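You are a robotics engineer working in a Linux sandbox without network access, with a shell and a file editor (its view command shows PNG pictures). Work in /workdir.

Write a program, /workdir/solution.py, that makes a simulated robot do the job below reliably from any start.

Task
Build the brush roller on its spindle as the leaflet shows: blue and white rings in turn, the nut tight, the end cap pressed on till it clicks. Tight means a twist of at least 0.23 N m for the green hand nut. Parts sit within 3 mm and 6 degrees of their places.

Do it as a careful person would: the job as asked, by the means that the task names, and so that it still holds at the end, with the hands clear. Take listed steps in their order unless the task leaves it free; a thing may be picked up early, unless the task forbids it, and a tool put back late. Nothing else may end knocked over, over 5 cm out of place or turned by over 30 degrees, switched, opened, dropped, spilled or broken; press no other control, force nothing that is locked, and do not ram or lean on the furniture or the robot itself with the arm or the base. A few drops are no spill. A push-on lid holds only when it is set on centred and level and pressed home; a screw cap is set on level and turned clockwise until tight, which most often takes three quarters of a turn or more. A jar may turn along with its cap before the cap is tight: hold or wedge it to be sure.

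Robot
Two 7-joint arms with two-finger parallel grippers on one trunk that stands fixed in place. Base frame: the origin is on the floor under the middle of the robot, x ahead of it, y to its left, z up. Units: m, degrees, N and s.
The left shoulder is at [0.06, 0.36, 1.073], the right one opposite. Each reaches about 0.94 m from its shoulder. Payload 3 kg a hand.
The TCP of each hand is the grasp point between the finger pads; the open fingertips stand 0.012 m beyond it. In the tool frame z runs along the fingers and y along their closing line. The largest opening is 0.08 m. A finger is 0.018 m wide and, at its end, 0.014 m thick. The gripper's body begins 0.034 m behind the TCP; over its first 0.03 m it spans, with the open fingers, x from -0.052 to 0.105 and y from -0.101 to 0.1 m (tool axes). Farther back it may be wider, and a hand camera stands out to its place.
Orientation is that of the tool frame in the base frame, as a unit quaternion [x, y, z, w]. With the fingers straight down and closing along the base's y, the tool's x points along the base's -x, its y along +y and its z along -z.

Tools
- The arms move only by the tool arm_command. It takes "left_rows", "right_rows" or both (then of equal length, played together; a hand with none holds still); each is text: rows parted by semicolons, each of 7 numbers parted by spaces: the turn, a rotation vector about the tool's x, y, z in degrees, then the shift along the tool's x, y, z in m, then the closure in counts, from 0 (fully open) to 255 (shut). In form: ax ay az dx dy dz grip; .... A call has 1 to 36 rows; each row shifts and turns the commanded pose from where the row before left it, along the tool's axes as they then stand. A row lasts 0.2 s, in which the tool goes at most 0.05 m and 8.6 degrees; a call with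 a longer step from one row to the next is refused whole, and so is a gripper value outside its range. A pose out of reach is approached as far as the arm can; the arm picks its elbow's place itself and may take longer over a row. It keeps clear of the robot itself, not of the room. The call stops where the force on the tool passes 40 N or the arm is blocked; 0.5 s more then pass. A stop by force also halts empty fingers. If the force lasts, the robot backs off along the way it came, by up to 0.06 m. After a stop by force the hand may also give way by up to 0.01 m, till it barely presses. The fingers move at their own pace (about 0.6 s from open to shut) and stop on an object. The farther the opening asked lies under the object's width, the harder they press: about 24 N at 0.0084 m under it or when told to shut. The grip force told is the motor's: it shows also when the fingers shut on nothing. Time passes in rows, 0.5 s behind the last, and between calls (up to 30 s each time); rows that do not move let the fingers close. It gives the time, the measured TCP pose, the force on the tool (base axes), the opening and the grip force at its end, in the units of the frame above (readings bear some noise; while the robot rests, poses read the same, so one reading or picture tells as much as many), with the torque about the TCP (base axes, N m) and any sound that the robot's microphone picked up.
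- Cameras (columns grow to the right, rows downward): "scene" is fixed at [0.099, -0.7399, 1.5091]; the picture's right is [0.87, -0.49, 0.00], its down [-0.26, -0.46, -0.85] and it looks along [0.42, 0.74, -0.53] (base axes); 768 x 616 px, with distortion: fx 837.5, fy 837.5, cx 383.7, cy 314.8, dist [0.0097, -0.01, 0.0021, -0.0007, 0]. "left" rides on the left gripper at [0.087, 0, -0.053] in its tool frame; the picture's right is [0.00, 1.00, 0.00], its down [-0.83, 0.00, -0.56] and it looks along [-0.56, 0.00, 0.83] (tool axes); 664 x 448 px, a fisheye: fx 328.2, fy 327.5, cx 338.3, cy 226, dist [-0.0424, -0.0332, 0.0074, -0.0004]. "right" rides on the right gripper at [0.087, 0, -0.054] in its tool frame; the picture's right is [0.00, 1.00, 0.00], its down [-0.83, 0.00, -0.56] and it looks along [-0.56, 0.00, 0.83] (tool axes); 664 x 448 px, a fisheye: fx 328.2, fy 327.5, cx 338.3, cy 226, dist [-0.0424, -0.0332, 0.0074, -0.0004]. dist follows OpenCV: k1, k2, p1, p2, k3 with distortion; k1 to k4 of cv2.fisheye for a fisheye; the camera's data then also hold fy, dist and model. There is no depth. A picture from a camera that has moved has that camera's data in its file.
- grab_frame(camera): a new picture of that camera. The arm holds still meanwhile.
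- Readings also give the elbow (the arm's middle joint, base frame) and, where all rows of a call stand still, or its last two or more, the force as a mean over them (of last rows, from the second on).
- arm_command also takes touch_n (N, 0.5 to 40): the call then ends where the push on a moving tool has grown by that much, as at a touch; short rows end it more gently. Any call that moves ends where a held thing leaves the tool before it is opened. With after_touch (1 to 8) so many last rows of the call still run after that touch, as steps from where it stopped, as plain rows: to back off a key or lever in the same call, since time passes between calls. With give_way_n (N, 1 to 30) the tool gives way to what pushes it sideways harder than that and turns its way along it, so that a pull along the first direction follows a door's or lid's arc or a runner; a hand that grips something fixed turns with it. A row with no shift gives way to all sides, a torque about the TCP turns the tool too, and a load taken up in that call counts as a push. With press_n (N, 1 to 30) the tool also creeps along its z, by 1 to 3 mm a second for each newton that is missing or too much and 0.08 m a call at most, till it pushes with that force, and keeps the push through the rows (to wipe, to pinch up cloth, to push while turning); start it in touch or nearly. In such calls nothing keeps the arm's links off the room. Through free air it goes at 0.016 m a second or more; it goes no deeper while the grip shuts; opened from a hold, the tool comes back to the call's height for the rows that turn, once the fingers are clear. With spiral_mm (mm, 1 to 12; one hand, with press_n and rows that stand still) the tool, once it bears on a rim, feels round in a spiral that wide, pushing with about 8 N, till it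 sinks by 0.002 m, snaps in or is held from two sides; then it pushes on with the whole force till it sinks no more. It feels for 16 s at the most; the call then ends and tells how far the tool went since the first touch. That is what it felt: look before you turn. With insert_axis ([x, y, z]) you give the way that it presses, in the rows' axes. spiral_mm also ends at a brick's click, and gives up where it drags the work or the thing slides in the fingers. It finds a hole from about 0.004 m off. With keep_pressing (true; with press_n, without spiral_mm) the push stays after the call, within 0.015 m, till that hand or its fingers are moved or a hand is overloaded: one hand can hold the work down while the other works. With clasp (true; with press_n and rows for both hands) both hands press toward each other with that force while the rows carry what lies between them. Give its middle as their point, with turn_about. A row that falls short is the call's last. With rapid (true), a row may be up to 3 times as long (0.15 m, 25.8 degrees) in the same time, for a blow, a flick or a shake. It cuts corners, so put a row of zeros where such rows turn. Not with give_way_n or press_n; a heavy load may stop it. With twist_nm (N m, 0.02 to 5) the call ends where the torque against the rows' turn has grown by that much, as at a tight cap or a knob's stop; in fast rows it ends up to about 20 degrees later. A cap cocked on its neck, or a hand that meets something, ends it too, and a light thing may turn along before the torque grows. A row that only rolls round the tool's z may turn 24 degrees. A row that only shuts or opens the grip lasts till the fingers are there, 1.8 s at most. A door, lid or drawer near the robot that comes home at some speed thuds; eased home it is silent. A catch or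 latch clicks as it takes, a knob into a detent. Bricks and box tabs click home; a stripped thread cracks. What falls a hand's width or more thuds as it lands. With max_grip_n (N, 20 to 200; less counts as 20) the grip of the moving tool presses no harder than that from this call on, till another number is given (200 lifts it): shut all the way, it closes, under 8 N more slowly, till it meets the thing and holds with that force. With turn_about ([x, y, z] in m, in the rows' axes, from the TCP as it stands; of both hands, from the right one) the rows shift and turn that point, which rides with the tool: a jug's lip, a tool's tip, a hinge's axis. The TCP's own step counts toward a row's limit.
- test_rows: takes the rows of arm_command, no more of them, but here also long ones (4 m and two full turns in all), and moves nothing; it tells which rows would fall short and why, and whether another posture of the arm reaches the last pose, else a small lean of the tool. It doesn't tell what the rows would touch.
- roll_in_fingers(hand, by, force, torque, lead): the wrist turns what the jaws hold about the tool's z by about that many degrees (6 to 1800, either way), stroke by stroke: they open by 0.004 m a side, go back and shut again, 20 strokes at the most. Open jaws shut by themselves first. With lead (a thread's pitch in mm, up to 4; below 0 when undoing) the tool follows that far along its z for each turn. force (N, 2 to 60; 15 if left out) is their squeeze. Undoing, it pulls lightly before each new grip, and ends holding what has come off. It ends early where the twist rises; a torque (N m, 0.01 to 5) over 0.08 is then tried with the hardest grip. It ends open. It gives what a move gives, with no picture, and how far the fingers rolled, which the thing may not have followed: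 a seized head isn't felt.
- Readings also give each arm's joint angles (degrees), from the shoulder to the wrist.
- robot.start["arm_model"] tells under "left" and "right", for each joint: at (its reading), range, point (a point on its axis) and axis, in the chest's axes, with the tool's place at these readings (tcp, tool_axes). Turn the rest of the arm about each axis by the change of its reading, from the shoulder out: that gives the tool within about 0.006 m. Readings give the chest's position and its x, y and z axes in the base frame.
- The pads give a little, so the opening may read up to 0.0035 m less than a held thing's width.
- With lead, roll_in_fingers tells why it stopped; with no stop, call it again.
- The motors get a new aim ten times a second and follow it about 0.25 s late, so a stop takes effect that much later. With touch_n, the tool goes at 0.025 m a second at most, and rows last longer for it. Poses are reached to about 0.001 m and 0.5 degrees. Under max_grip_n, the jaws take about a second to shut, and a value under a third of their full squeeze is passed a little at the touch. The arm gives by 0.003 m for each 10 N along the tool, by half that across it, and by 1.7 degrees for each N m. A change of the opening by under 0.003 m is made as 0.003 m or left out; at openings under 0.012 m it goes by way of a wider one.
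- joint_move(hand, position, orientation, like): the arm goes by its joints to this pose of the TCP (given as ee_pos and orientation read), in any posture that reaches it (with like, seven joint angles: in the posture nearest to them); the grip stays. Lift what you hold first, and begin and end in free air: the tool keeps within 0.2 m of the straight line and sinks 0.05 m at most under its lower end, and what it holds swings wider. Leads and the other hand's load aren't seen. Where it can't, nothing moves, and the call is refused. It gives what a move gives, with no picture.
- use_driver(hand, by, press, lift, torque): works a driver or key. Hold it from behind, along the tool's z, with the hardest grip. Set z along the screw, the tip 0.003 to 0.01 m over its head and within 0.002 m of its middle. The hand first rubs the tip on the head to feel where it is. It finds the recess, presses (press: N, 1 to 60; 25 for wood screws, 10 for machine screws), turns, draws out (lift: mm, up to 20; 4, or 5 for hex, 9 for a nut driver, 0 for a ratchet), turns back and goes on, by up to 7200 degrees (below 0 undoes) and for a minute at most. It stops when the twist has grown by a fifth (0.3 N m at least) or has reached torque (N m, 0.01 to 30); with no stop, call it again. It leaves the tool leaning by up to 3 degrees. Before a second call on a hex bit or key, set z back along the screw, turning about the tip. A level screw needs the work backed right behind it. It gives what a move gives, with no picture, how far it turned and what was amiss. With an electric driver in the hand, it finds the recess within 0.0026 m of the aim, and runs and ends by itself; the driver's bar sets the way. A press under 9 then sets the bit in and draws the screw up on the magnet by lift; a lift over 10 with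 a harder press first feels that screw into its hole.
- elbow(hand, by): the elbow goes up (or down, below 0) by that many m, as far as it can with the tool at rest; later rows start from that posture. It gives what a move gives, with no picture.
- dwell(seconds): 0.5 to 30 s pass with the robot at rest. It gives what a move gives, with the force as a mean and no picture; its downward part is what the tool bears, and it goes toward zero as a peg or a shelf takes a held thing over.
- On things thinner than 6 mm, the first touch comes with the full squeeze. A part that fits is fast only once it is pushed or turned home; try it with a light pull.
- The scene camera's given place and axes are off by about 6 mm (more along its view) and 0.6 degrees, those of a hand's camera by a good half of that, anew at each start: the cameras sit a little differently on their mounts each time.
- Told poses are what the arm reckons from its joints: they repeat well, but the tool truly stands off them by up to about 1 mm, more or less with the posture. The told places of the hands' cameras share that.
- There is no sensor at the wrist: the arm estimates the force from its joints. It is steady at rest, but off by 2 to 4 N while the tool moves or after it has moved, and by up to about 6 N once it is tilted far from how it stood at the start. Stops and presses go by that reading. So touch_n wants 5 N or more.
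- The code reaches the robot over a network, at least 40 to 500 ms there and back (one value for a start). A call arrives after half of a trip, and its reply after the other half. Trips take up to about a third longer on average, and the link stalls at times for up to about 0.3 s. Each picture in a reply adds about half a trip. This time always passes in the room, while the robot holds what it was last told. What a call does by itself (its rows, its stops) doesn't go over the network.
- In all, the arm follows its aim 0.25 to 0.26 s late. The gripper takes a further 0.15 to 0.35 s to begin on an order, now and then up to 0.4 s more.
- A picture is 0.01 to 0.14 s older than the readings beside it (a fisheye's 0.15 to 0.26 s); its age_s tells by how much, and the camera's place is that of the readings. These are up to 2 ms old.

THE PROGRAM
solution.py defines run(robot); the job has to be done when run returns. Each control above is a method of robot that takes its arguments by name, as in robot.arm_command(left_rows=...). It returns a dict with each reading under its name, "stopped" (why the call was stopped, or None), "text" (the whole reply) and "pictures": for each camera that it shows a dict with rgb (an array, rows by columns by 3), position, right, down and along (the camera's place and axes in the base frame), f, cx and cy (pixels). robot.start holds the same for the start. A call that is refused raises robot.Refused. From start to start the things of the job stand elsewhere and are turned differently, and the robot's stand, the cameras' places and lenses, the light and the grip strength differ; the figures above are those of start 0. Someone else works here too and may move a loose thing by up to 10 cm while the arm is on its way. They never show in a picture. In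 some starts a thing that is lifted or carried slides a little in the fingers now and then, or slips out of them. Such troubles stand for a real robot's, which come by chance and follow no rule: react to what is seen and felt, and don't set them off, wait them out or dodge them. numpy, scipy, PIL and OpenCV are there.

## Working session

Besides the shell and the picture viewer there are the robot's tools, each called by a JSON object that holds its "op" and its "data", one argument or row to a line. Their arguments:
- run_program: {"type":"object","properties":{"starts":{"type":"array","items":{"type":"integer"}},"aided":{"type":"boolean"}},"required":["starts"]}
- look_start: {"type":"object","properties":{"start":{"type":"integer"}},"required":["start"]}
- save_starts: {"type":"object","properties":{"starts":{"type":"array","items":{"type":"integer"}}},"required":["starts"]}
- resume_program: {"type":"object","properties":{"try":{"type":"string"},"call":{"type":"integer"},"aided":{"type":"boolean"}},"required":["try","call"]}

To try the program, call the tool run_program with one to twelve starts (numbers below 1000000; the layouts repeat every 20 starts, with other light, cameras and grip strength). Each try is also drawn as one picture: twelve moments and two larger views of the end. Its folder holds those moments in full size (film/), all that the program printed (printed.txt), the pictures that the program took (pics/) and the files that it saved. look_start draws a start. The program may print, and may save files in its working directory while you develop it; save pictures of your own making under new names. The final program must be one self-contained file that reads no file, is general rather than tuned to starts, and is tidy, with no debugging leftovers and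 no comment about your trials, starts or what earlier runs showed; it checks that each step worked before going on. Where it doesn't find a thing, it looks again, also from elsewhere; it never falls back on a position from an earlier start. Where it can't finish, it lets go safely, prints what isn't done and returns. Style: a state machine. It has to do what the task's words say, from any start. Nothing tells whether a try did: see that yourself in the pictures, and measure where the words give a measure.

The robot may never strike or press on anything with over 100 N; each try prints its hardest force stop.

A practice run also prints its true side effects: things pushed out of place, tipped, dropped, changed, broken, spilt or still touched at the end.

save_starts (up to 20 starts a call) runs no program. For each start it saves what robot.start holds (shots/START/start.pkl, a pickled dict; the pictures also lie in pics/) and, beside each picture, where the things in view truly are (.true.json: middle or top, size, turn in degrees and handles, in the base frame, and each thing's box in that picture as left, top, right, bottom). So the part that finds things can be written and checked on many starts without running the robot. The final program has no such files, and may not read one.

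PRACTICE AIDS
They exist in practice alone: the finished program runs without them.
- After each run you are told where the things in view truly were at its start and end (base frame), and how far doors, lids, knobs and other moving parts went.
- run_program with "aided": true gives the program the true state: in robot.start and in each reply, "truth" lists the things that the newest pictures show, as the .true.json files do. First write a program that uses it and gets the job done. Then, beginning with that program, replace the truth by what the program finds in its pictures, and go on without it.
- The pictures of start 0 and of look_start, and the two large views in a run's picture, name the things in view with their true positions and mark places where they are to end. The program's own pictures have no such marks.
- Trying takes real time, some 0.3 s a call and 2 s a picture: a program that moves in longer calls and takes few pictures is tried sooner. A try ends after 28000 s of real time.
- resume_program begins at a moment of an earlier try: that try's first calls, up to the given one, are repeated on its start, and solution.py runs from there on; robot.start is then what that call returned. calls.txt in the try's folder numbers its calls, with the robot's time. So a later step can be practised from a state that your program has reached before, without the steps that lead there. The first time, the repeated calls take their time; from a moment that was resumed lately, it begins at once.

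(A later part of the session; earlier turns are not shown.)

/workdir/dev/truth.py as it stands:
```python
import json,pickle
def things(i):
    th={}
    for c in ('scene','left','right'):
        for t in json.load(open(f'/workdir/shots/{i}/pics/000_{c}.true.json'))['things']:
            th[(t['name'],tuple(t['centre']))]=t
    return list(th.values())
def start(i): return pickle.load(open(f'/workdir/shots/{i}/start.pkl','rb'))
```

```bash
cd /workdir; cat dev/src/c_motion.py
```

```text
# ---------------------------------------------------------------- the room and the arms

def hand_spheres():
    """Spheres (x, y, z, radius) in the tool frame that cover the gripper's body and the wrist."""
    s = [(0, y, -0.054, 0.021) for y in np.linspace(-0.083, 0.083, 11)]
    s += [(0, y, z, 0.029) for y in np.linspace(-0.076, 0.076, 7) for z in (-0.075, -0.095)]
    s += [(0, y, -0.128, 0.028) for y in (-0.065, 0.065)]
    s += [(-0.041, y, z, 0.015) for y in (-0.01, 0.01) for z in (-0.056, -0.075)]
    s += [(0.09, 0, -0.067, 0.022), (0.065, 0, -0.079, 0.012), (0.044, 0, -0.089, 0.012)]
    s += [(0, 0, z, r) for z, r in ((-0.125, 0.046), (-0.16, 0.048), (-0.2, 0.052), (-0.245, 0.052))]
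    return np.array(s, float)


def finger_spheres(opening):
    inner, outer = opening / 2, opening / 2 + FINGER_THICKNESS
    s = [(x, side * y, z, 0) for side in (-1, 1) for x in (-FINGER_HALF, 0, FINGER_HALF)
         for y in (inner, (inner + outer) / 2, outer) for z in (FINGERTIP, 0.003, -0.006)]
    s += [(0, side * (inner + 0.016), -0.022, 0.012) for side in (-1, 1)]
    return np.array(s, float)


def placed(spheres, p, R):
    return np.c_[spheres[:, :3] @ R.T + p, spheres[:, 3]]


def prism_distance(sideways, above):
    """Signed distance to a body that reaches down for ever, from its distances in plan and height."""
    return np.hypot(np.maximum(sideways, 0), np.maximum(above, 0)) + np.minimum(np.maximum(sideways, above), 0)


def rectangle_distance(points, centre, yaw, half):
    d = np.abs(((points - centre) @ about_z(yaw))[..., :2]) - half
    return prism_distance(d[..., 0], d[..., 1])


class Room:
    """What is known of the table and the things on it."""
    BODY = hand_spheres() + [0, 0, 0, 0.003]

    def __init__(self):
        self.stand = None
        self.board = None  # a Stand too: the middle of its top, and its yaw
        self.parts = []
        self.clutter = None  # tree of points on the leaflet and the towels
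        self.stack = COLLAR_TOP
        self.ground = None  # which cells of PLAN are table or board where a part could lie

    @property
    def table(self):
        return self.board.foot[2] - BOARD_THICKNESS

    @property
    def safe_height(self):
        return self.stand.foot[2] + TIP + 0.09

    def outside_board(self, points):
        return rectangle_distance(points, self.board.foot, self.board.yaw, BOARD_HALF)

    def outside_plate(self, points):
        return rectangle_distance(points, self.stand.foot, self.stand.yaw, PLATE_HALF)

    def floor_under(self, points):
        return (self.table + BOARD_THICKNESS * (self.outside_board(points) < 0)
                + PLATE_TOP * (self.outside_plate(points) < 0))

    def spindle_hides(self, eye, points):
        """Which points the spindle, with what is on it, hides from the eye."""
        hidden, to_eye, to_axis = False, eye - points, (self.stand.foot - points)[..., :2]
        share = np.sum(to_axis * to_eye[..., :2], -1) / (np.sum(to_eye[..., :2] ** 2, -1) + 1e-9)
        for radius, height in ((0.011, TIP + 0.005), (0.033 if self.stack > COLLAR_TOP else 0.022, self.stack + 0.004)):
            below_top = np.clip((self.stand.foot[2] + height - points[..., 2]) / to_eye[..., 2], 0, 1)
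            nearest = to_eye[..., :2] * np.clip(share, 0, below_top)[..., None]
            hidden |= np.linalg.norm(to_axis - nearest, axis=-1) < radius
        return hidden

    def clearance(self, spheres, ignore=None, spindle=True):
        """Each sphere's room to the surfaces and, with safety margins taken off, to the things."""
        points, radius = spheres[:, :3], spheres[:, 3]
        z, foot = points[:, 2], self.stand.foot
        surfaces = np.minimum(z - self.table, prism_distance(self.outside_board(points) - 0.002, z - self.board.foot[2]))
        surfaces = np.minimum(surfaces, prism_distance(self.outside_plate(points) - 0.003, z - foot[2] - PLATE_TOP))
        things = np.full(len(points), 1.0)
        if spindle:
            off_axis = np.linalg.norm(points[:, :2] - foot[:2], axis=1)
            things = np.minimum(prism_distance(off_axis - SHAFT_FLATS, z - foot[2] - TIP) - 0.014,
                                prism_distance(off_axis - 0.028, z - foot[2] - self.stack) - 0.006)
        for part in self.parts:
            if part is not ignore:
                sideways = np.linalg.norm(points[:, :2] - part.centre[:2], axis=1) - part.shape.radius
                things = np.minimum(things, prism_distance(sideways, z - part.centre[2] - part.half_rise) - 0.003)
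        if self.clutter is not None:
            things = np.minimum(things, self.clutter.query(points, distance_upper_bound=0.15)[0] - 0.012)
        return surfaces - radius, things - radius

    def hand_clearance(self, p, R, opening, ignore=None):
        surfaces, things = self.clearance(placed(np.vstack([self.BODY, finger_spheres(opening)]), p, R), ignore)
        return surfaces.min(), things.min()


class Arm:
    """The kinematics of one arm; it follows a path as the controller does, with the least joint motion."""
    FOREARM = ((0, 0, 0.055), (0, 0.04, 0.055), (0, 0.08, 0.055), (0.05, 0.085, 0.044), (0.09, 0.08, 0.04),
               (0.13, 0.07, 0.04), (0.17, 0.055, 0.043), (0.21, 0.02, 0.06), (0.26, 0, 0.06), (0.31, 0, 0.06))

    def __init__(self, start, name):
        model = start["arm_model"][name]
        chest, origin = np.array(start["chest axes"]).T, np.array(start["chest position"])
        self.side = 1 if name == "left" else -1
        self.zero = np.radians(model["at"])
        self.limits = np.radians(model["range"])
        self.points = np.array(model["point"]) @ chest.T + origin
        self.axes = unit(np.array(model["axis"]) @ chest.T)
        self.tool = chest @ model["tcp"] + origin, Rotation.from_matrix(chest @ np.array(model["tool_axes"]).T).as_matrix()
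        self.shoulder = self.points[0]

    def forward(self, q):
        R, t = np.eye(3), np.zeros(3)
        points, axes = np.empty((7, 3)), np.empty((7, 3))
        for i in range(7):
            points[i], axes[i] = R @ self.points[i] + t, R @ self.axes[i]
            R = R @ turn(self.axes[i] * (q[i] - self.zero[i]))
            t = points[i] - R @ self.points[i]
        return R @ self.tool[0] + t, R @ self.tool[1], points, axes

    def solve(self, q, p, R, elbow_out=None, rounds=6):
        """Joint angles near q for a pose, None if out of reach; elbow_out leans the elbow away from the trunk."""
        for _ in range(rounds):
            p0, R0, points, axes = self.forward(q)
            J = np.vstack([np.cross(axes, p0 - points).T, axes.T])
            error = np.r_[p - p0, cv2.Rodrigues(R @ R0.T)[0].ravel()]
            if elbow_out is not None:
                J = np.vstack([J, np.r_[np.cross(axes[:3], axes[3])[:, 2], np.zeros(4)]])
                error = np.r_[error, -self.side * np.sin(np.radians(elbow_out)) - axes[3, 2]]
            if np.abs(error).max() < 1e-3:
                margin = np.radians([8, 8, 8, 16, 8, 8, 10])
                return q if np.all((q > self.limits[:, 0] + margin) & (q < self.limits[:, 1] - margin)) else None
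            step = J.T @ np.linalg.solve(J @ J.T + 1e-4 * np.eye(len(J)), error)
            q = q + step * min(1.0, 0.5 / np.abs(step).max())
        return None

    def posture(self, p, R, elbow_out=0.0):
        """The plain elbow-up posture for a pose."""
        if np.linalg.norm(p - R[:, 2] * 0.207 - self.shoulder) > 0.805:
            return None
        q = np.radians([-self.side * bearing(p - self.shoulder), 25, 0, 100, 0, 55, 0])
        _, R0, _, axes = self.forward(q)
        x = swing(R[:, 2], R0[:, 2]) @ R[:, 0]
        roll = np.degrees(np.arctan2(np.cross(R0[:, 0], x) @ axes[6], R0[:, 0] @ x))
        middle = np.degrees(self.limits[6].mean())
        q[6] = np.radians(middle + wrap(roll - middle))
        return self.solve(q, p, R, elbow_out, rounds=25)

    def spheres(self, q):
        _, _, points, axes = self.forward(q)
        back, inward = self.side * axes[4], -self.side * axes[5]
        return np.array([[*(points[4] + back * b + inward * i), r] for b, i, r in self.FOREARM] + [[*points[3], 0.08]])

    def follow(self, q, poses, room, opening, ignore=None, spindle=True, margin=0.0):
        """The joint angles at the end of a path through the poses, None if it is out of reach or not clear."""
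        here = self.forward(q)[:2]
        gripper = np.vstack([room.BODY, finger_spheres(opening)])
        for goal in poses:
            for p, R in between(here, goal, 0.025, 10):
                q = self.solve(q, p, R)
                if q is None:
                    return None
                surfaces, things = room.clearance(np.vstack([placed(gripper, p, R), self.spheres(q)]), ignore, spindle)
                if surfaces.min() < -0.001 or things.min() < margin - 0.001:
                    return None
            here = goal
        return q


class Hand:
    """One arm with its gripper and camera, as the job commands it."""

    def __init__(self, robot, name):
        self.robot, self.name = robot, name
        self.arm = Arm(robot.start, name)
        self.closure = 0
        self.mount = np.zeros(6)  # the camera's shift and turn on its mount
        self.read(robot.start)

    def read(self, reply):
        self.p = np.array(reply[self.name + "_ee_pos"], float)
        self.R = Rotation.from_quat(reply[self.name + "_orientation"]).as_matrix()
        self.q = np.radians(reply[self.name + "_joint angles"])
        self.width = reply[self.name + "_width"]
        self.force = np.array(reply[self.name + "_force"], float)
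        self.moment = np.array(reply[self.name + "_moment"], float)
        self.stopped, self.text = reply.get("stopped"), reply.get("text", "")
        return not self.stopped

    def send(self, rows, **options):
        """Plays rows of six numbers; True if nothing stopped them."""
        for first in range(0, len(rows), 36):
            text = "; ".join(" ".join(f"{v:.6f}" for v in row) + f" {self.closure}" for row in rows[first:first + 36])
            if not self.read(self.robot.arm_command(**{self.name + "_rows": text}, **options)):
                return False
        return True

    def travel(self, poses, step=0.04, step_degrees=7.5, **options):
        rows, (p, R) = [], (self.p, self.R)
        for goal in poses:
            for p1, R1 in between((p, R), goal, step, step_degrees):
                rows.append([*np.degrees(rotvec(R.T @ R1)), *(R.T @ (p1 - p))])
                p, R = p1, R1
        return self.send(rows, **options)

    def move(self, p, R=None, **options):
        return self.travel([(np.asarray(p, float), self.R if R is None else R)], **options)

    def settle(self, p, R, tolerance=0.0003):
        """Moves to a pose and trims the arm's own error away."""
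        for _ in range(4):
            if not self.move(p, R, step=0.02):
                return False
            if np.linalg.norm(self.p - p) < tolerance:
                break
        return True

    def jump(self, p, R, q):
        """Goes by the joints to a pose high over the table, in the posture q."""
        try:
            return self.read(self.robot.joint_move(
                hand=self.name, position=[float(v) for v in p], like=[float(v) for v in np.degrees(q)],
                orientation=[float(v) for v in Rotation.from_matrix(R).as_quat()]))
        except self.robot.Refused:
            return self.move(p, R)

    def set_opening(self, opening):
        self.closure = int(np.clip(round(255 * (1 - opening / MAX_OPENING)), 0, 255))

    def jaws(self, opening, **options):
        self.set_opening(opening)
        return self.send([np.zeros(6)], **options)

    def look(self):
        picture = self.robot.grab_frame(camera=self.name)["pictures"][self.name]
        return View(picture, self.mount, (self.p, self.R), self.width)


Grasp = namedtuple("Grasp", "hand p R opening way q_hover cost")
Search = namedtuple("Search", "yaw_step leans offsets elbows margin")
PLAIN = Search(10, (0, -8, 10, -15, 20, 30, 40), (0,), (0, 20, 38), 0.0)
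WIDE = Search(6, range(-20, 45, 4), (0, -0.5, 0.5, -1, 1), (0, 20, 38, 55, 68, -30, -50, -65), 0.0)
SEARCHES = (PLAIN, WIDE, WIDE._replace(margin=-0.005))
NEAR_LOOK, FAR_LOOK = 0.035, 0.09


def grasp_poses(part, room, search):
    """Tool poses that take the part across its diameter with the hand clear, each with a cost."""
    shape = part.shape
    axis = part.axis if part.axis[2] > 0 else -part.axis
    tilt = swing(UP, axis)
    for lean in search.leans:
        for yaw in range(-180, 180, search.yaw_step):
            R = tilt @ pointing_down(yaw, lean)
            pad = part.centre - R[:, 2] * (FINGERTIP - 0.004)
            tip_height = shape.height / 2 + 0.004 * R[:, 2] @ axis - FINGER_HALF * abs(np.sin(np.radians(lean)))
            for offset in search.offsets:
                aside = offset * (MAX_OPENING / 2 - 0.004 - shape.radius)
                for play, rise in ((0.008, 0.0015), (0.004, 0.0015), (0.008, 0.003), (0.004, 0.0045)):
                    p = pad + axis * (rise - tip_height) + R[:, 1] * aside
                    opening = min(MAX_OPENING, 2 * (shape.radius + play + abs(aside)))
                    surfaces, things = room.hand_clearance(p, R, opening, part)
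                    if surfaces > 0.0005 and things > search.margin:
                        cost = (abs(lean) / (6 if lean < 0 else 10) + angle(-R[:, 2], UP) / 15 + 500 * (0.008 - play)
                                + 700 * (rise - 0.0015) + 200 * max(0, 0.012 - things) + 100 * abs(aside))
                        yield cost, p, R, opening
                        break
                    if things < search.margin - 0.007:
                        break


def way_down(hand, part, room, p, R, opening, q, margin):
    """The hover and the two looking poses over a grasp, with the posture at the hover; None if not clear."""
    axis = part.axis if part.axis[2] > 0 else -part.axis
    near = p + unit(axis + UP) * NEAR_LOOK
    way = [(near, R), (near + UP * (FAR_LOOK - NEAR_LOOK), R)]
    q = hand.arm.follow(q, way, room, opening, part, margin=margin)
    for pull_in in (0.0, 0.04, 0.08) if q is not None else ():
        hover = near + pull_in * unit((hand.arm.shoulder - p) * [1, 1, 0])
        hover[2] = room.safe_height
        q_hover = hand.arm.follow(q, [(hover, R)], room, opening, part, margin=margin)
        if q_hover is not None:
            return [(hover, R)] + way[::-1], q_hover
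    return None


def plan_grasp(part, hands, room, avoid=(), searches=SEARCHES):
    """The easiest grasp with a clear way down to it; avoid lists tool axes that have failed."""
    for search in searches:
        options = []
        for cost, p, R, opening in grasp_poses(part, room, search):
            cost += sum(3 for other in avoid if np.degrees(np.linalg.norm(rotvec(other.T @ R))) < 25)
            for hand in hands:
                across = max(0, -hand.arm.side * (part.centre[1] - room.stand.foot[1]))
                twist = abs(wrap(bearing(-R[:, 0]) - bearing(p - hand.arm.shoulder)))
                options += [(cost + 15 * across + twist / 90 + abs(elbow) / 25, hand, p, R, opening, elbow)
                            for elbow in search.elbows]
        options.sort(key=lambda option: option[0])
        for cost, hand, p, R, opening, elbow in options[:8000]:
            q = hand.arm.posture(p, R, elbow)
            if q is not None and room.clearance(hand.arm.spheres(q))[1].min() > search.margin:
                found = way_down(hand, part, room, p, R, opening, q, search.margin)
                if found:
                    return Grasp(hand, p, R, opening, *found, cost)
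    return None
```

```bash
cd /workdir; cat dev/e6.py dev/rec.py dev/data.py dev/t12.py
```

```text
def kind(n): return [k for k in SHAPES if k in n.replace('brush','')][0]
def part_from(t,r):
    c=np.array(t['centre']); ax=about_z(t['yaw']+30)
    if t['tilt']:
        d=c-r.board.foot; o=np.abs(d[:2])-BOARD_HALF; i=np.argmax(o); e=np.zeros(3); e[i]=np.sign(d[i]); a=np.radians(t['tilt'])
        ax=swing(UP,UP*np.cos(a)+e*np.sin(a))@ax
    return Part(kind(t['name']),c,ax)
def run(robot):
    robot=Recorder(robot)
    hands=[Hand(robot,'left'),Hand(robot,'right')]
    park=lambda h:(np.array([0.42,0.47*h.arm.side,1.1]),pointing_down(0))
    def look(h,tag):
        robot.tag=tag; h.send([np.zeros(6)]); return h.look()
    for h in hands: h.move(h.p*[1,1,0]+[0,0,1.1]); h.move(*park(h))
    r=Room(); T=robot.start['truth']; st=[t for t in T if 'stand' in t['name']][0]
    r.stand=Stand(np.array([*st['centre'][:2],st['foot_top_z'][0]]),wrap(st['yaw']+30,60)); r.board=Stand(r.stand.foot.copy(),0.0)
    P=[]
    for h in hands:
        s=h.arm.side; V=[]
        for x,y,z,yaw,lean in ((0.50,0.24,1.08,0,10),(0.64,0.26,1.06,75,10),(0.68,0.24,1.06,0,0),(0.64,0.2,1.06,-80,10),(0.60,0.10,1.06,-10,-25),(0.56,0.06,1.08,-10,20)):
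            h.move(np.array([x,0.035+y*s,z]),pointing_down(yaw*s,lean)); V.append(look(h,'survey'))
        h.mount,pts=calibrate(V); P.append(pts)
        h.move(*park(h))
    P=np.vstack(P)-r.stand.foot; L=P[(P[:,0]>0.15)&(P[:,0]<0.45)&(np.abs(P[:,1])<0.25)&(P[:,2]>0.01)]
    lf=least_squares(lambda x:L[:,0]-x[0]-x[1]*L[:,1]-x[2]*L[:,2],[0.2,0,0.5],loss='cauchy',f_scale=0.003).x
    g=np.mgrid[-0.01:0.27:0.008,-0.26:0.26:0.008].reshape(2,-1); r.clutter=cKDTree(r.stand.foot+np.c_[lf[0]+lf[1]*g[1]+g[0]*lf[2],g[1],g[0]])
    def loose(T): return [part_from(t,r) for t in T if 'tilt' in t and t['centre'][2]<0.8 and any(k in t['name'].replace('brush','') for k in SHAPES) and 'stand' not in t['name'] and 'board' not in t['name'] and 'leaflet' not in t['name'] and 'towel' not in t['name'] and 'bucket' not in t['name'] and np.hypot(*(np.array(t['centre'])-r.stand.foot)[:2])>0.01]
    r.parts=loose(T); cur=None
    for i,k in enumerate(ORDER):
      for attempt in range(3):
        gs=[(plan_grasp(p,hands,r),p) for p in r.parts if p.kind==k and p.axis[2]>0.6]; gs=[x for x in gs if x[0]]
        if not gs: robot.log('NO GRASP',k); break
        g,part=max(gs,key=lambda x:x[0].cost); sh=part.shape; h=g.hand
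        robot.log(f'===== {i} {k}',part.centre,h.name,round(g.cost,1))
        if cur and cur is not h: cur.move(*park(cur))
        cur=h
        h.jump(*g.way[0],g.q_hover); robot.log('   dq',np.degrees(h.q-g.q_hover).round())
        h.set_opening(g.opening); look(h,f'{i} {k} hover'); moved=False
        for name,pose in zip(('far','near'),g.way[1:]):
            h.move(*pose); look(h,f'{i} {k} {name}')
            now=min((p for p in loose(robot.truth) if p.kind==k),key=lambda p:np.linalg.norm(p.centre-part.centre),default=part)
            if np.linalg.norm(now.centre-part.centre)>0.003:
                robot.log('MOVED',name,part.centre,now.centre); r.parts[r.parts.index(part)]=now; moved=True; h.move(*g.way[0]); break
        if moved: continue
        h.move(g.p,g.R,step=0.005,touch_n=7)
        held=part.seen_from(h.p,h.R); held.centre[1]=0
        h.jaws(0)
        h.travel(g.way[::-1]); r.parts.remove(part)
        if h.width<sh.radius: 
            robot.log('LOST'); look(h,f'{i} {k} lost'); r.parts+= [p for p in loose(robot.truth) if all(np.linalg.norm(p.centre-o.centre)>0.005 for o in r.parts)]; continue
        R0=swing(h.R@held.axis,UP)@h.R; tip=r.stand.at(TIP); best=None
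        for a in range(-180,180,60):
            R=about_z(a+wrap(r.stand.yaw-bearing(R0@held.axes[:,0]),60))@R0
            at=lambda gap,R=R: tip+UP*(gap+sh.height/2)-R@held.centre
            c=abs(wrap(bearing(-R[:,0])-bearing(tip-h.arm.shoulder)))
            if (best is None or c<best[0]) and (q:=h.arm.posture(at(0.08),R,10)) is not None and h.arm.follow(q,[(at(0.035)+R[:,1]*0.05,R),(at(0.035)-R[:,1]*0.05,R),(at(0),R),(at(-0.045),R)],r,h.width,spindle=False) is not None: best=(c,R,at,q)
        _,R,at,q=best
        h.jump(at(0.08),R,q)
        for s in (1,-1): h.move(at(0.035)+R[:,1]*0.05*s,R); look(h,f'{i} {k} stud')
        h.move(at(0.035),R); look(h,f'{i} {k} above')
        now=[t for t in robot.truth if k in t['name'].replace('brush','') and t['centre'][2]>tip[2]]
        robot.log('   in hand',[(np.round(np.array(t['centre'])-held.carried_to(h.p,h.R).centre,4),t['yaw'],t['tilt']) for t in now])
        if h.width<sh.radius: 
            robot.log('LOST'); h.jaws(0.08); look(h,f'{i} {k} lost'); r.parts+= [p for p in loose(robot.truth) if all(np.linalg.norm(p.centre-o.centre)>0.005 for o in r.parts)]; continue
        if now and np.linalg.norm(np.array(now[0]['centre'])-held.carried_to(h.p,h.R).centre)>0.002: held.centre=h.R.T@(np.array(now[0]['centre'])-h.p)
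        h.settle(at(0.004),R)
        down=(R.T@-UP).tolist()
        if k=='cap':
            h.move(at(-0.002),R,step=0.003,touch_n=6); h.send([np.zeros(6)]*3,press_n=25,spiral_mm=3,insert_axis=down)
        else:
            depth={'bush':0.03,'nut':0.016}.get(k,0.043)
            if not h.move(at(-depth),R,step=0.005,touch_n=6):
                robot.log('   stopped at',(h.p-at(0))[2].round(4)); h.send([np.zeros(6)]*3,press_n=8,spiral_mm=3,insert_axis=down); h.move(h.p*[1,1,0]+at(-depth)*[0,0,1],R,step=0.005,touch_n=6)
        h.jaws(2*sh.radius+0.016); h.move(h.p*[1,1,0]+UP*(tip[2]+0.04)); look(h,f'{i} {k} check')
        if k=='nut':
            R=pointing_down(bearing(tip-h.arm.shoulder)); h.move(tip+UP*0.09); h.jump(tip+UP*0.09,R,h.arm.posture(tip+UP*0.05,R))
            h.move(tip+UP*0.03,R); look(h,f'{i} {k} check'); h.settle(tip-UP*0.005,R)
            for j in range(5):
                h.read(robot.roll_in_fingers(hand=h.name,by=1800,force=20,torque=0.3,lead=1.25))
                if h.stopped: break
            h.set_opening(0.055); h.move(h.p*[1,1,0]+UP*(tip[2]+0.04)); look(h,f'{i} {k} check')
        robot.log('   truth',[(t['centre'],t['yaw']) for t in robot.truth if (k in t['name'].replace('brush','') or 'stand' in t['name']) and np.hypot(*(np.array(t['centre'])-r.stand.foot)[:2])<0.02][-2:])
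        h.move(h.p*[1,1,0]+UP*r.safe_height); r.stack=min(SHOULDER,r.stack+sh.height)
        break
    cur.move(*park(cur))
import pickle as _pk, os as _os
class Recorder:
    """dev only: wraps the robot, logs calls, saves pictures with truth"""
    def __init__(s,robot):
        s._r=robot; s.start=robot.start; s.Refused=robot.Refused; s.last=robot.start; s.n=0; s.tag=''; s.truth=robot.start.get('truth')
        s.f=open('log.txt','w'); s.pk=open('views.pk','wb')
        _pk.dump({k:v for k,v in robot.start.items() if k!='pictures'},open('start.pk','wb'))
    def log(s,*a): s.f.write(' '.join(str(x) for x in a)+'\n'); s.f.flush()
    def __getattr__(s,name):
        fn=getattr(s._r,name)
        def call(**kw):
            s.n+=1
            try: L=fn(**kw)
            except s.Refused as e:
                s.log(f'#{s.n} {name} REFUSED {e}'); raise
            if name=='grab_frame':
                h=kw['camera']; s.truth=L.get('truth'); pic={k:v for k,v in L['pictures'][h].items() if k!='rgb'}
                rec=dict(n=s.n,tag=s.tag,hand=h,pic=pic,truth=s.truth)
                if h!='scene': rec.update(p=s.last[h+'_ee_pos'],quat=s.last[h+'_orientation'],width=s.last[h+'_width'])
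                _pk.dump(rec,s.pk); s.pk.flush(); s.log(f'#{s.n} look {h[0]} {s.tag}')
            elif 't' in L:
                s.last=L; h=kw.get('hand') or ('left' if 'left_rows' in kw else 'right' if 'right_rows' in kw else 'left')
                e=Rotation.from_matrix(Rotation.from_quat(L[h+'_orientation']).as_matrix()@FINGERS_DOWN.T).as_euler('ZYX',degrees=True)
                o={k:(np.round(v,3).tolist() if not isinstance(v,str) else v) for k,v in kw.items() if 'rows' not in k and k not in('hand','like','position','orientation')}
                x=[l for l in L['text'].split('\n') if not l.startswith(('left_','right_','t:','chest','hardest','stops so','stopped')) and 'joints allow' not in l]
                s.log(f"#{s.n} {L['t']:.0f}s {h[0]} {name[:4] if name!='arm_command' else ''}{o or ''} p={L[h+'_ee_pos']} e={e.round(1).tolist()} F={L[h+'_force']} Mz={L[h+'_moment'][2]} w={L[h+'_width']}",('STOP '+L['stopped'].split('):')[-1].split(';')[0]) if L['stopped'] else '',x or '')
            return L
        return call
import glob,pickle,os,time,sys
from truth import *
_src=os.path.dirname(os.path.abspath(__file__))+'/src/'
for _f in sorted(glob.glob(_src+'*.py')): exec(compile(open(_f).read(),_f,'exec'))
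np.set_printoptions(precision=4,suppress=True,linewidth=170)
def kind(n): return [k for k in SHAPES if k in n.replace('brush','')][0]
def recs(run):
    out=[]
    with open(f'{run}/views.pk','rb') as g:
        while True:
            try: out.append(pickle.load(g))
            except EOFError: break
    fs=sorted(glob.glob(f'{run}/pics/*.png'),key=lambda f:int(os.path.basename(f).split('_')[0]))
    fs=[f for f in fs if not os.path.basename(f).startswith('000')]
    for r,f in zip(out,fs[len(fs)-len(out):] if len(fs)>len(out) else fs): r['file']=f
    return [r for r in out if 'file' in r]
def view(r,mount=np.zeros(6)):
    pic=dict(r['pic'],rgb=cv2.imread(r['file'])[...,::-1].copy())
    return View(pic,mount,(np.array(r['p']),Rotation.from_quat(r['quat']).as_matrix()),r['width'])
def layout(run): return int(run.rstrip('/').split('start')[-1])%20
def save(ims,cols=3,f='/workdir/dev/v.png'):
    ims=[np.clip(i,0,255).astype(np.uint8) for i in ims]; ims=[i if i.ndim==3 else cv2.cvtColor(i,cv2.COLOR_GRAY2RGB) for i in ims]
    while len(ims)%cols: ims.append(np.zeros_like(ims[0]))
    cv2.imwrite(f,np.vstack([np.hstack(ims[i:i+cols]) for i in range(0,len(ims),cols)])[...,::-1])
def surveys(run):
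    """calibrated survey views, cached mounts"""
    R=[r for r in recs(run) if r['tag']=='survey']; f=f'{run}/mount.pk'
    V={h:[view(r) for r in R if r['hand']==h] for h in('left','right')}
    if os.path.exists(f): M=pickle.load(open(f,'rb'))
    else: M={h:calibrate(V[h]) for h in V}; pickle.dump(M,open(f,'wb'))
    for h in V:
        for v in V[h]: v.remount(M[h][0])
    return V,M
def runs(pattern='*'): return [r for r in sorted(glob.glob('/workdir/runs/'+pattern)) if os.path.exists(r+'/views.pk') and os.path.getsize(r+'/views.pk')>0]
def parts_of(T): return [t for t in T if 'tilt' in t and not any(w in t['name'] for w in('stand','board','leaflet','towel','bucket','shirt'))]
def true_part(t,foot):
    c=np.array(t['centre']); ax=about_z(t['yaw']+30)
    if t['tilt'] and c[2]<0.8:
        d=c-foot; o=np.abs(d[:2])-BOARD_HALF; i=np.argmax(o); e=np.zeros(3); e[i]=np.sign(d[i]); a=np.radians(t['tilt'])
        ax=swing(UP,UP*np.cos(a)+e*np.sin(a))@ax
    return Part(kind(t['name']),c,ax)
def true_foot(run):
    for r in recs(run):
        for t in r['truth'] or []:
            if 'stand' in t['name']: return np.array([*t['centre'][:2],0.75])
    for t in things(layout(run)):
        if 'stand' in t['name']: return np.array([*t['centre'][:2],0.75])
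from t7 import *
def survey(run,verbose=True):
    V,M=surveys(run); foot=true_foot(run); views=V['left']+V['right']; r=Room(); t0=time.time()
    r.board,qb=find_board(views,0.745); t1=time.time()
    for v in views: balance(v,r.board)
    r.stand,qs=find_stand(views,r); t2=time.time()
    map_surroundings(views,np.vstack([M[h][1] for h in M]),r); t3=time.time()
    r.parts,bare=spot_parts(views,r); t4=time.time()
    if verbose: print(run[-11:],'board',((r.board.foot-foot)*1000).round(1),round(r.board.yaw,1),round(qb,2),'stand',((r.stand.foot-foot)*1000).round(1),round(r.stand.yaw,1),round(qs,2),np.diff([t0,t1,t2,t3,t4]).round(1))
    return r,V,M
if __name__=='__main__':
  ims=[]
  for run in runs(sys.argv[1]):
    r,V,M=survey(run); foot=true_foot(run); views=V['left']+V['right']
    T=[true_part(t,foot) for t in parts_of(things(layout(run)))]; left=list(r.parts); err=[]
    for p in T:
        m=[q for q in left if q.kind==p.kind and np.linalg.norm(q.centre-p.centre)<0.015]
        if m: left.remove(m[0]); err.append(np.linalg.norm((m[0].centre-p.centre)[:2]))
        else: print('   missed',p.kind,p.centre)
    print('   err',(np.array(err)*1000).round(1),'extra',[(q.kind,q.centre.round(3).tolist()) for q in left])
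    im=np.nan_to_num(plan_picture(views,at_height(PLAN,0.757))); im[~r.ground]*=0.5
    P=r.clutter.data
    for p in P[np.argsort(P[:,2])]:
        i,j=((p[:2]-PLAN[0,0])/CELL).round().astype(int)
        if 0<=i<im.shape[0] and 0<=j<im.shape[1]: im[i:i+2,j:j+2]=(min(255,(p[2]-0.74)*2500),0,255)
    ims.append(cv2.resize(im,None,fx=.88,fy=.88))
  save(ims[:9],3)
```

View /workdir/start0/pics/000_scene.png

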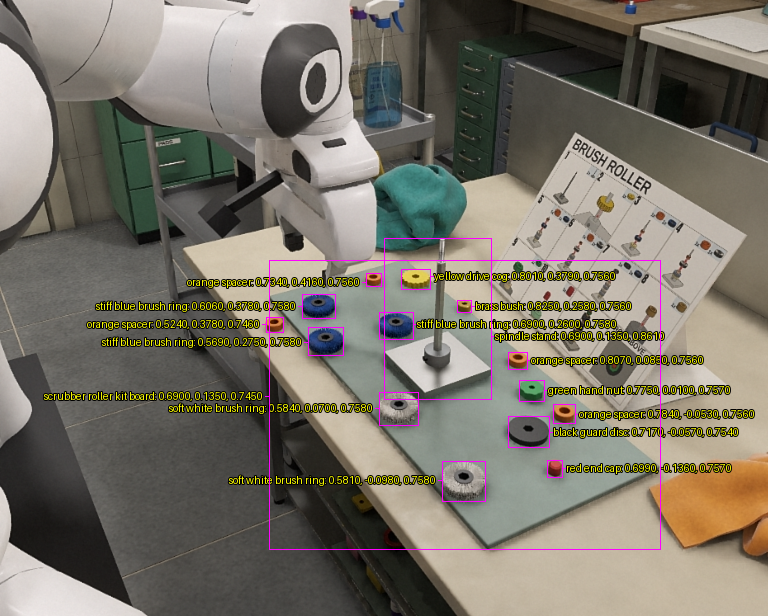

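```bash
cd /workdir/dev; cat truth.py t7.py t5.py; time python t12.py '00[678]*'
```

```text
import json,pickle
def things(i):
    th={}
    for c in ('scene','left','right'):
        for t in json.load(open(f'/workdir/shots/{i}/pics/000_{c}.true.json'))['things']:
            th[(t['name'],tuple(t['centre']))]=t
    return list(th.values())
def start(i): return pickle.load(open(f'/workdir/shots/{i}/start.pkl','rb'))
from t5 import *
import re
def grasp_pose(run,n):
    L=open(run+'/log.txt').read().split('\n'); i=[j for j,l in enumerate(L) if l.startswith(f'#{n} look')][0]
    l=[l for l in L[i+1:i+8] if ' p=' in l and float(re.search(r'w=([\d.]+)',l).group(1))<float(re.search(r'w=([\d.]+)',L[i+1]).group(1))-0.003][0]
    p=np.array(eval(re.search(r'p=(\[.*?\])',l).group(1))); e=eval(re.search(r'e=(\[.*?\])',l).group(1))
    return p,Rotation.from_euler('ZYX',e,degrees=True).as_matrix()@FINGERS_DOWN
if __name__=='__main__':
  rng=np.random.default_rng(1); ims=[]
  for run in runs(sys.argv[1]):
    foot=true_foot(run); print(run)
    for g in groups(run):
        if 'above' not in g or g['stud'][0][0]['width']<0.01: continue
        r,near=g['near'][0]; far=g['far'][0][1]
        t=min(parts_of(r['truth']),key=lambda t:np.linalg.norm(np.array(t['centre'])-r['p'])); p=true_part(t,foot)
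        p0=replace(p,centre=p.centre+rng.normal(0,0.002,3),axes=p.axes@about_z(rng.uniform(0,360)))
        f=fit_part(p0,[far,near],np.eye(3)*0.003,[(8,0,0),(0,8,0)] if t['tilt'] else [])
        s=f"{g['hand'][0]} {p.kind:6} t{t['tilt']:3} d={((f.centre-p.centre)@near.tool[1]*1000).round(1)} dt={angle(f.axis,p.axis):.1f} q={f.quality:.2f}"
        vs=[v for _,v in g['stud']]
        held=f.seen_from(*grasp_pose(run,r['n'])); held.centre[1]=0
        h=fit_part(held,vs,np.diag([0.001,0.001,0.003]),[(0,2,0)],frame=lambda v:v.tool)
        s+=f" | hand d={((h.centre-held.centre)*1000).round(1)} pitch={angle(h.axis,held.axis):.1f} dyaw={wrap(bearing(h.axes[:,0])-bearing(held.axes[:,0]),60 if p.shape.keyed else 45):.1f} q={h.quality:.2f}"
        bare=COLLAR_TOP+sum(SHAPES[k].height for k in ORDER[:g['i']])
        st,q=fit_spindle(Stand(foot+rng.normal(0,0.0015,3)*[1,1,.5],0),vs,bare)
        s+=f" | stud {((st.foot-foot)@vs[0].tool[1]*1000).round(1)} q={q:.2f}"
        now=[t for t in parts_of(g['stud'][1][0]['truth']) if t['centre'][2]>0.98]
        if now: s+=f" rel err {(((h.carried_to(*vs[1].tool).centre-st.foot)-(np.array(now[0]['centre'])-foot))@vs[0].tool[1]*1000).round(1)}"
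        ims+=[draw(v,*spindle_outline(st,v.origin,bare),half=55,z=2) for v in vs]
        print(s)
  save(ims[:56],8)
from data import *
def draw(v,strokes,w,half=110,z=2):
    c=v.project(strokes[:,0]).mean(0); x0,y0=(c-half).astype(int)
    im=cv2.warpAffine(v.rgb,np.array([[z,0,-x0*z],[0,z,-y0*z]],float),(2*half*z,2*half*z),flags=cv2.INTER_CUBIC)
    ok=(w>0)&v.sees(strokes[:,0])
    for q in (v.project(strokes[ok,0])-[x0,y0])*z: cv2.circle(im,tuple((q*16).round().astype(int)),12,(255,0,255),-1,cv2.LINE_AA,4)
    return im
def groups(run):
    V,M=surveys(run); G=[]
    for r in recs(run):
        t=r['tag'].split()
        if len(t)<3: continue
        if t[2]=='hover': G.append(dict(kind=t[1],i=int(t[0]),hand=r['hand']))
        G[-1].setdefault(t[2],[]).append((r,view(r,M[r['hand']][0])))
    return G
if __name__=='__main__':
  rng=np.random.default_rng(1); ims=[]
  for run in runs(sys.argv[1]):
    foot=true_foot(run)
    for g in groups(run):
        if 'near' not in g: continue
        r,near=g['near'][0]; far=g['far'][0][1]
        t=min(parts_of(r['truth']),key=lambda t:np.linalg.norm(np.array(t['centre'])-r['p'])); p=true_part(t,foot)
        p0=replace(p,centre=p.centre+rng.normal(0,0.002,3),axes=p.axes@about_z(rng.uniform(0,360)))
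        t0=time.time(); f=fit_part(p0,[far,near],np.eye(3)*0.003,[(8,0,0),(0,8,0)]); dt=time.time()-t0
        s=f"{run[-7:]} {g['hand'][0]} {p.kind:6} tilt{t['tilt']:3} d={((f.centre-p.centre)@near.tool[1]*1000).round(1)} dtilt={angle(f.axis,p.axis):.1f} dyaw={wrap(bearing(f.axes[:,0])-bearing(p.axes[:,0]),60 if p.shape.keyed else 45):.1f} q={f.quality:.2f} {dt:.1f}s"
        if 'above' in g and g['stud'][0][0]['width']>0.01:
            vs=[v for _,v in g['stud']]
            G=far.tool; axis=f.axis; pg=near.tool[0]-unit(p.axis+UP)*NEAR_LOOK
            held=f.seen_from(pg,near.tool[1]); held.centre[1]=0
            h=fit_part(held,vs,np.diag([0.003,0.002,0.003]),[(0,5,0)],frame=lambda v:v.tool)
            s+=f" | hand d={((h.centre-held.centre)*1000).round(1)} pitch={angle(h.axis,held.axis):.1f} dyaw={wrap(bearing(h.axes[:,0])-bearing(held.axes[:,0]),60 if p.shape.keyed else 45):.1f} q={h.quality:.2f}"
            ims+=[draw(near,*part_outline(f,near.origin),half=80),draw(vs[0],*part_outline(h.carried_to(*vs[0].tool),vs[0].origin),half=80)]
        print(s)
  save([ims[2*i+j] for i in (0,1,2,3,10,11,12,13) for j in(0,1)],4)
006_start20 board [-0.1  0.6 -2.9] 0.1 0.28 stand [ 0.8 -0.1 -2.9] -0.4 0.29 [1.2 1.2 0.8 1. ]
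   err [7.6 3.2 1.7 2.2 1.  4.5 4.1 2.  4.1 3.2 2.2 6.  5.4 3.2] extra [('disc', [0.835, -0.134, 0.742])]
006_start26 board [-0.9 -0.1 -2.3] -0.0 0.29 stand [-0.   0.1 -2.3] -0.9 0.31 [1.2 1.2 0.8 1.1]
   missed white [ 0.747 -0.016  0.758]
   err [2.2 1.2 2.1 4.5 2.8 1.  1.  1.4 1.  5.1 1.4 2.  1.4] extra []
006_start31 board [-0.1  0.1 -2.1] 0.1 0.28 stand [ 0.5 -0.1 -2.1] 0.6 0.31 [1.  1.2 0.8 1.1]
   err [3.7 8.2 1.4 3.6 3.2 5.7 2.5 2.  1.4 3.6 1.  1.4 4.5 3.2] extra [('disc', [0.988, -0.224, 0.742]), ('disc', [0.9, -0.561, 0.742]), ('disc', [0.772, -0.285, 0.752])]
006_start37 board [ 0.1 -0.2 -2.6] 0.0 0.3 stand [ 1.5 -0.  -2.6] -0.4 0.34 [0.9 1.1 0.8 1.1]
   err [0.1 4.5 2.2 3.2 2.  7.  3.2 3.6 3.  7.6 2.  2.8 3.5 3. ] extra [('disc', [0.832, 0.256, 0.742]), ('disc', [0.663, 0.592, 0.742]), ('disc', [0.598, 0.561, 0.742]), ('bush', [0.884, -0.302, 0.743])]
/007_start1 board [ 0.3  0.6 -2.3] -0.1 0.25 stand [-0.1  0.7 -2.3] -1.9 0.26 [0.9 1.2 0.8 1.1]
   err [2.2 5.  6.3 1.  1.4 2.2 3.2 1.  2.2 5.  1.  1.4 4.2 4.2] extra [('disc', [0.981, -0.532, 0.742]), ('bush', [0.823, -0.375, 0.744]), ('bush', [0.814, -0.352, 0.744]), ('bush', [0.749, -0.342, 0.744])]
007_start11 board [ 0.8  1.  -1.6] 0.2 0.29 stand [ 1.3  0.4 -1.6] 0.6 0.33 [1.  1.2 0.9 1.2]
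   err [5.  9.6 3.6 4.4 4.1 6.4 3.5 1.4 2.2 5.1 3.  2.2 4.1 4. ] extra []
007_start12 board [ 0.3 -0.4 -2.4] -0.2 0.29 stand [ 0.   0.2 -2.4] 0.2 0.31 [0.9 1.1 0.8 1.1]
   err [2.5 1.  2.3 2.  2.2 5.1 2.9 1.  1.  3.5 2.2 1.4 3.  4.1] extra [('disc', [0.88, -0.371, 0.742]), ('disc', [0.745, -0.658, 0.742]), ('disc', [0.633, -0.658, 0.742])]
008_start43 board [-1.1  1.3 -2.4] 0.1 0.27 stand [-0.2  0.6 -2.4] 1.2 0.29 [0.9 1.1 0.9 1.1]
   err [5.4 4.5 3.2 2.  3.4 1.4 2.2 1.  3.2 3.  3.2 3.2 3.6 2.2] extra [('disc', [0.668, -0.508, 0.742]), ('disc', [0.606, -0.508, 0.742])]
008_start46 board [-0.8 -0.9 -2.6] 0.1 0.3 stand [-0.3  0.9 -2.6] -0.3 0.31 [0.9 1.1 0.8 1.1]
   missed white [ 0.747 -0.016  0.758]
   err [1.4 0.7 2.  4.3 1.4 1.  1.  2.2 2.2 6.1 1.  2.2 1.4] extra []
008_start57 board [-0.7 -0.2 -2.2] 0.1 0.28 stand [ 1.1  0.2 -2.2] 0.3 0.33 [0.9 1.1 0.8 1.1]
   err [2.9 3.6 1.8 2.2 2.5 6.1 1.  2.1 2.2 6.4 1.4 2.2 3.  2.2] extra []
real	0m48.782s
user	0m47.090s
sys	0m3.259s
```

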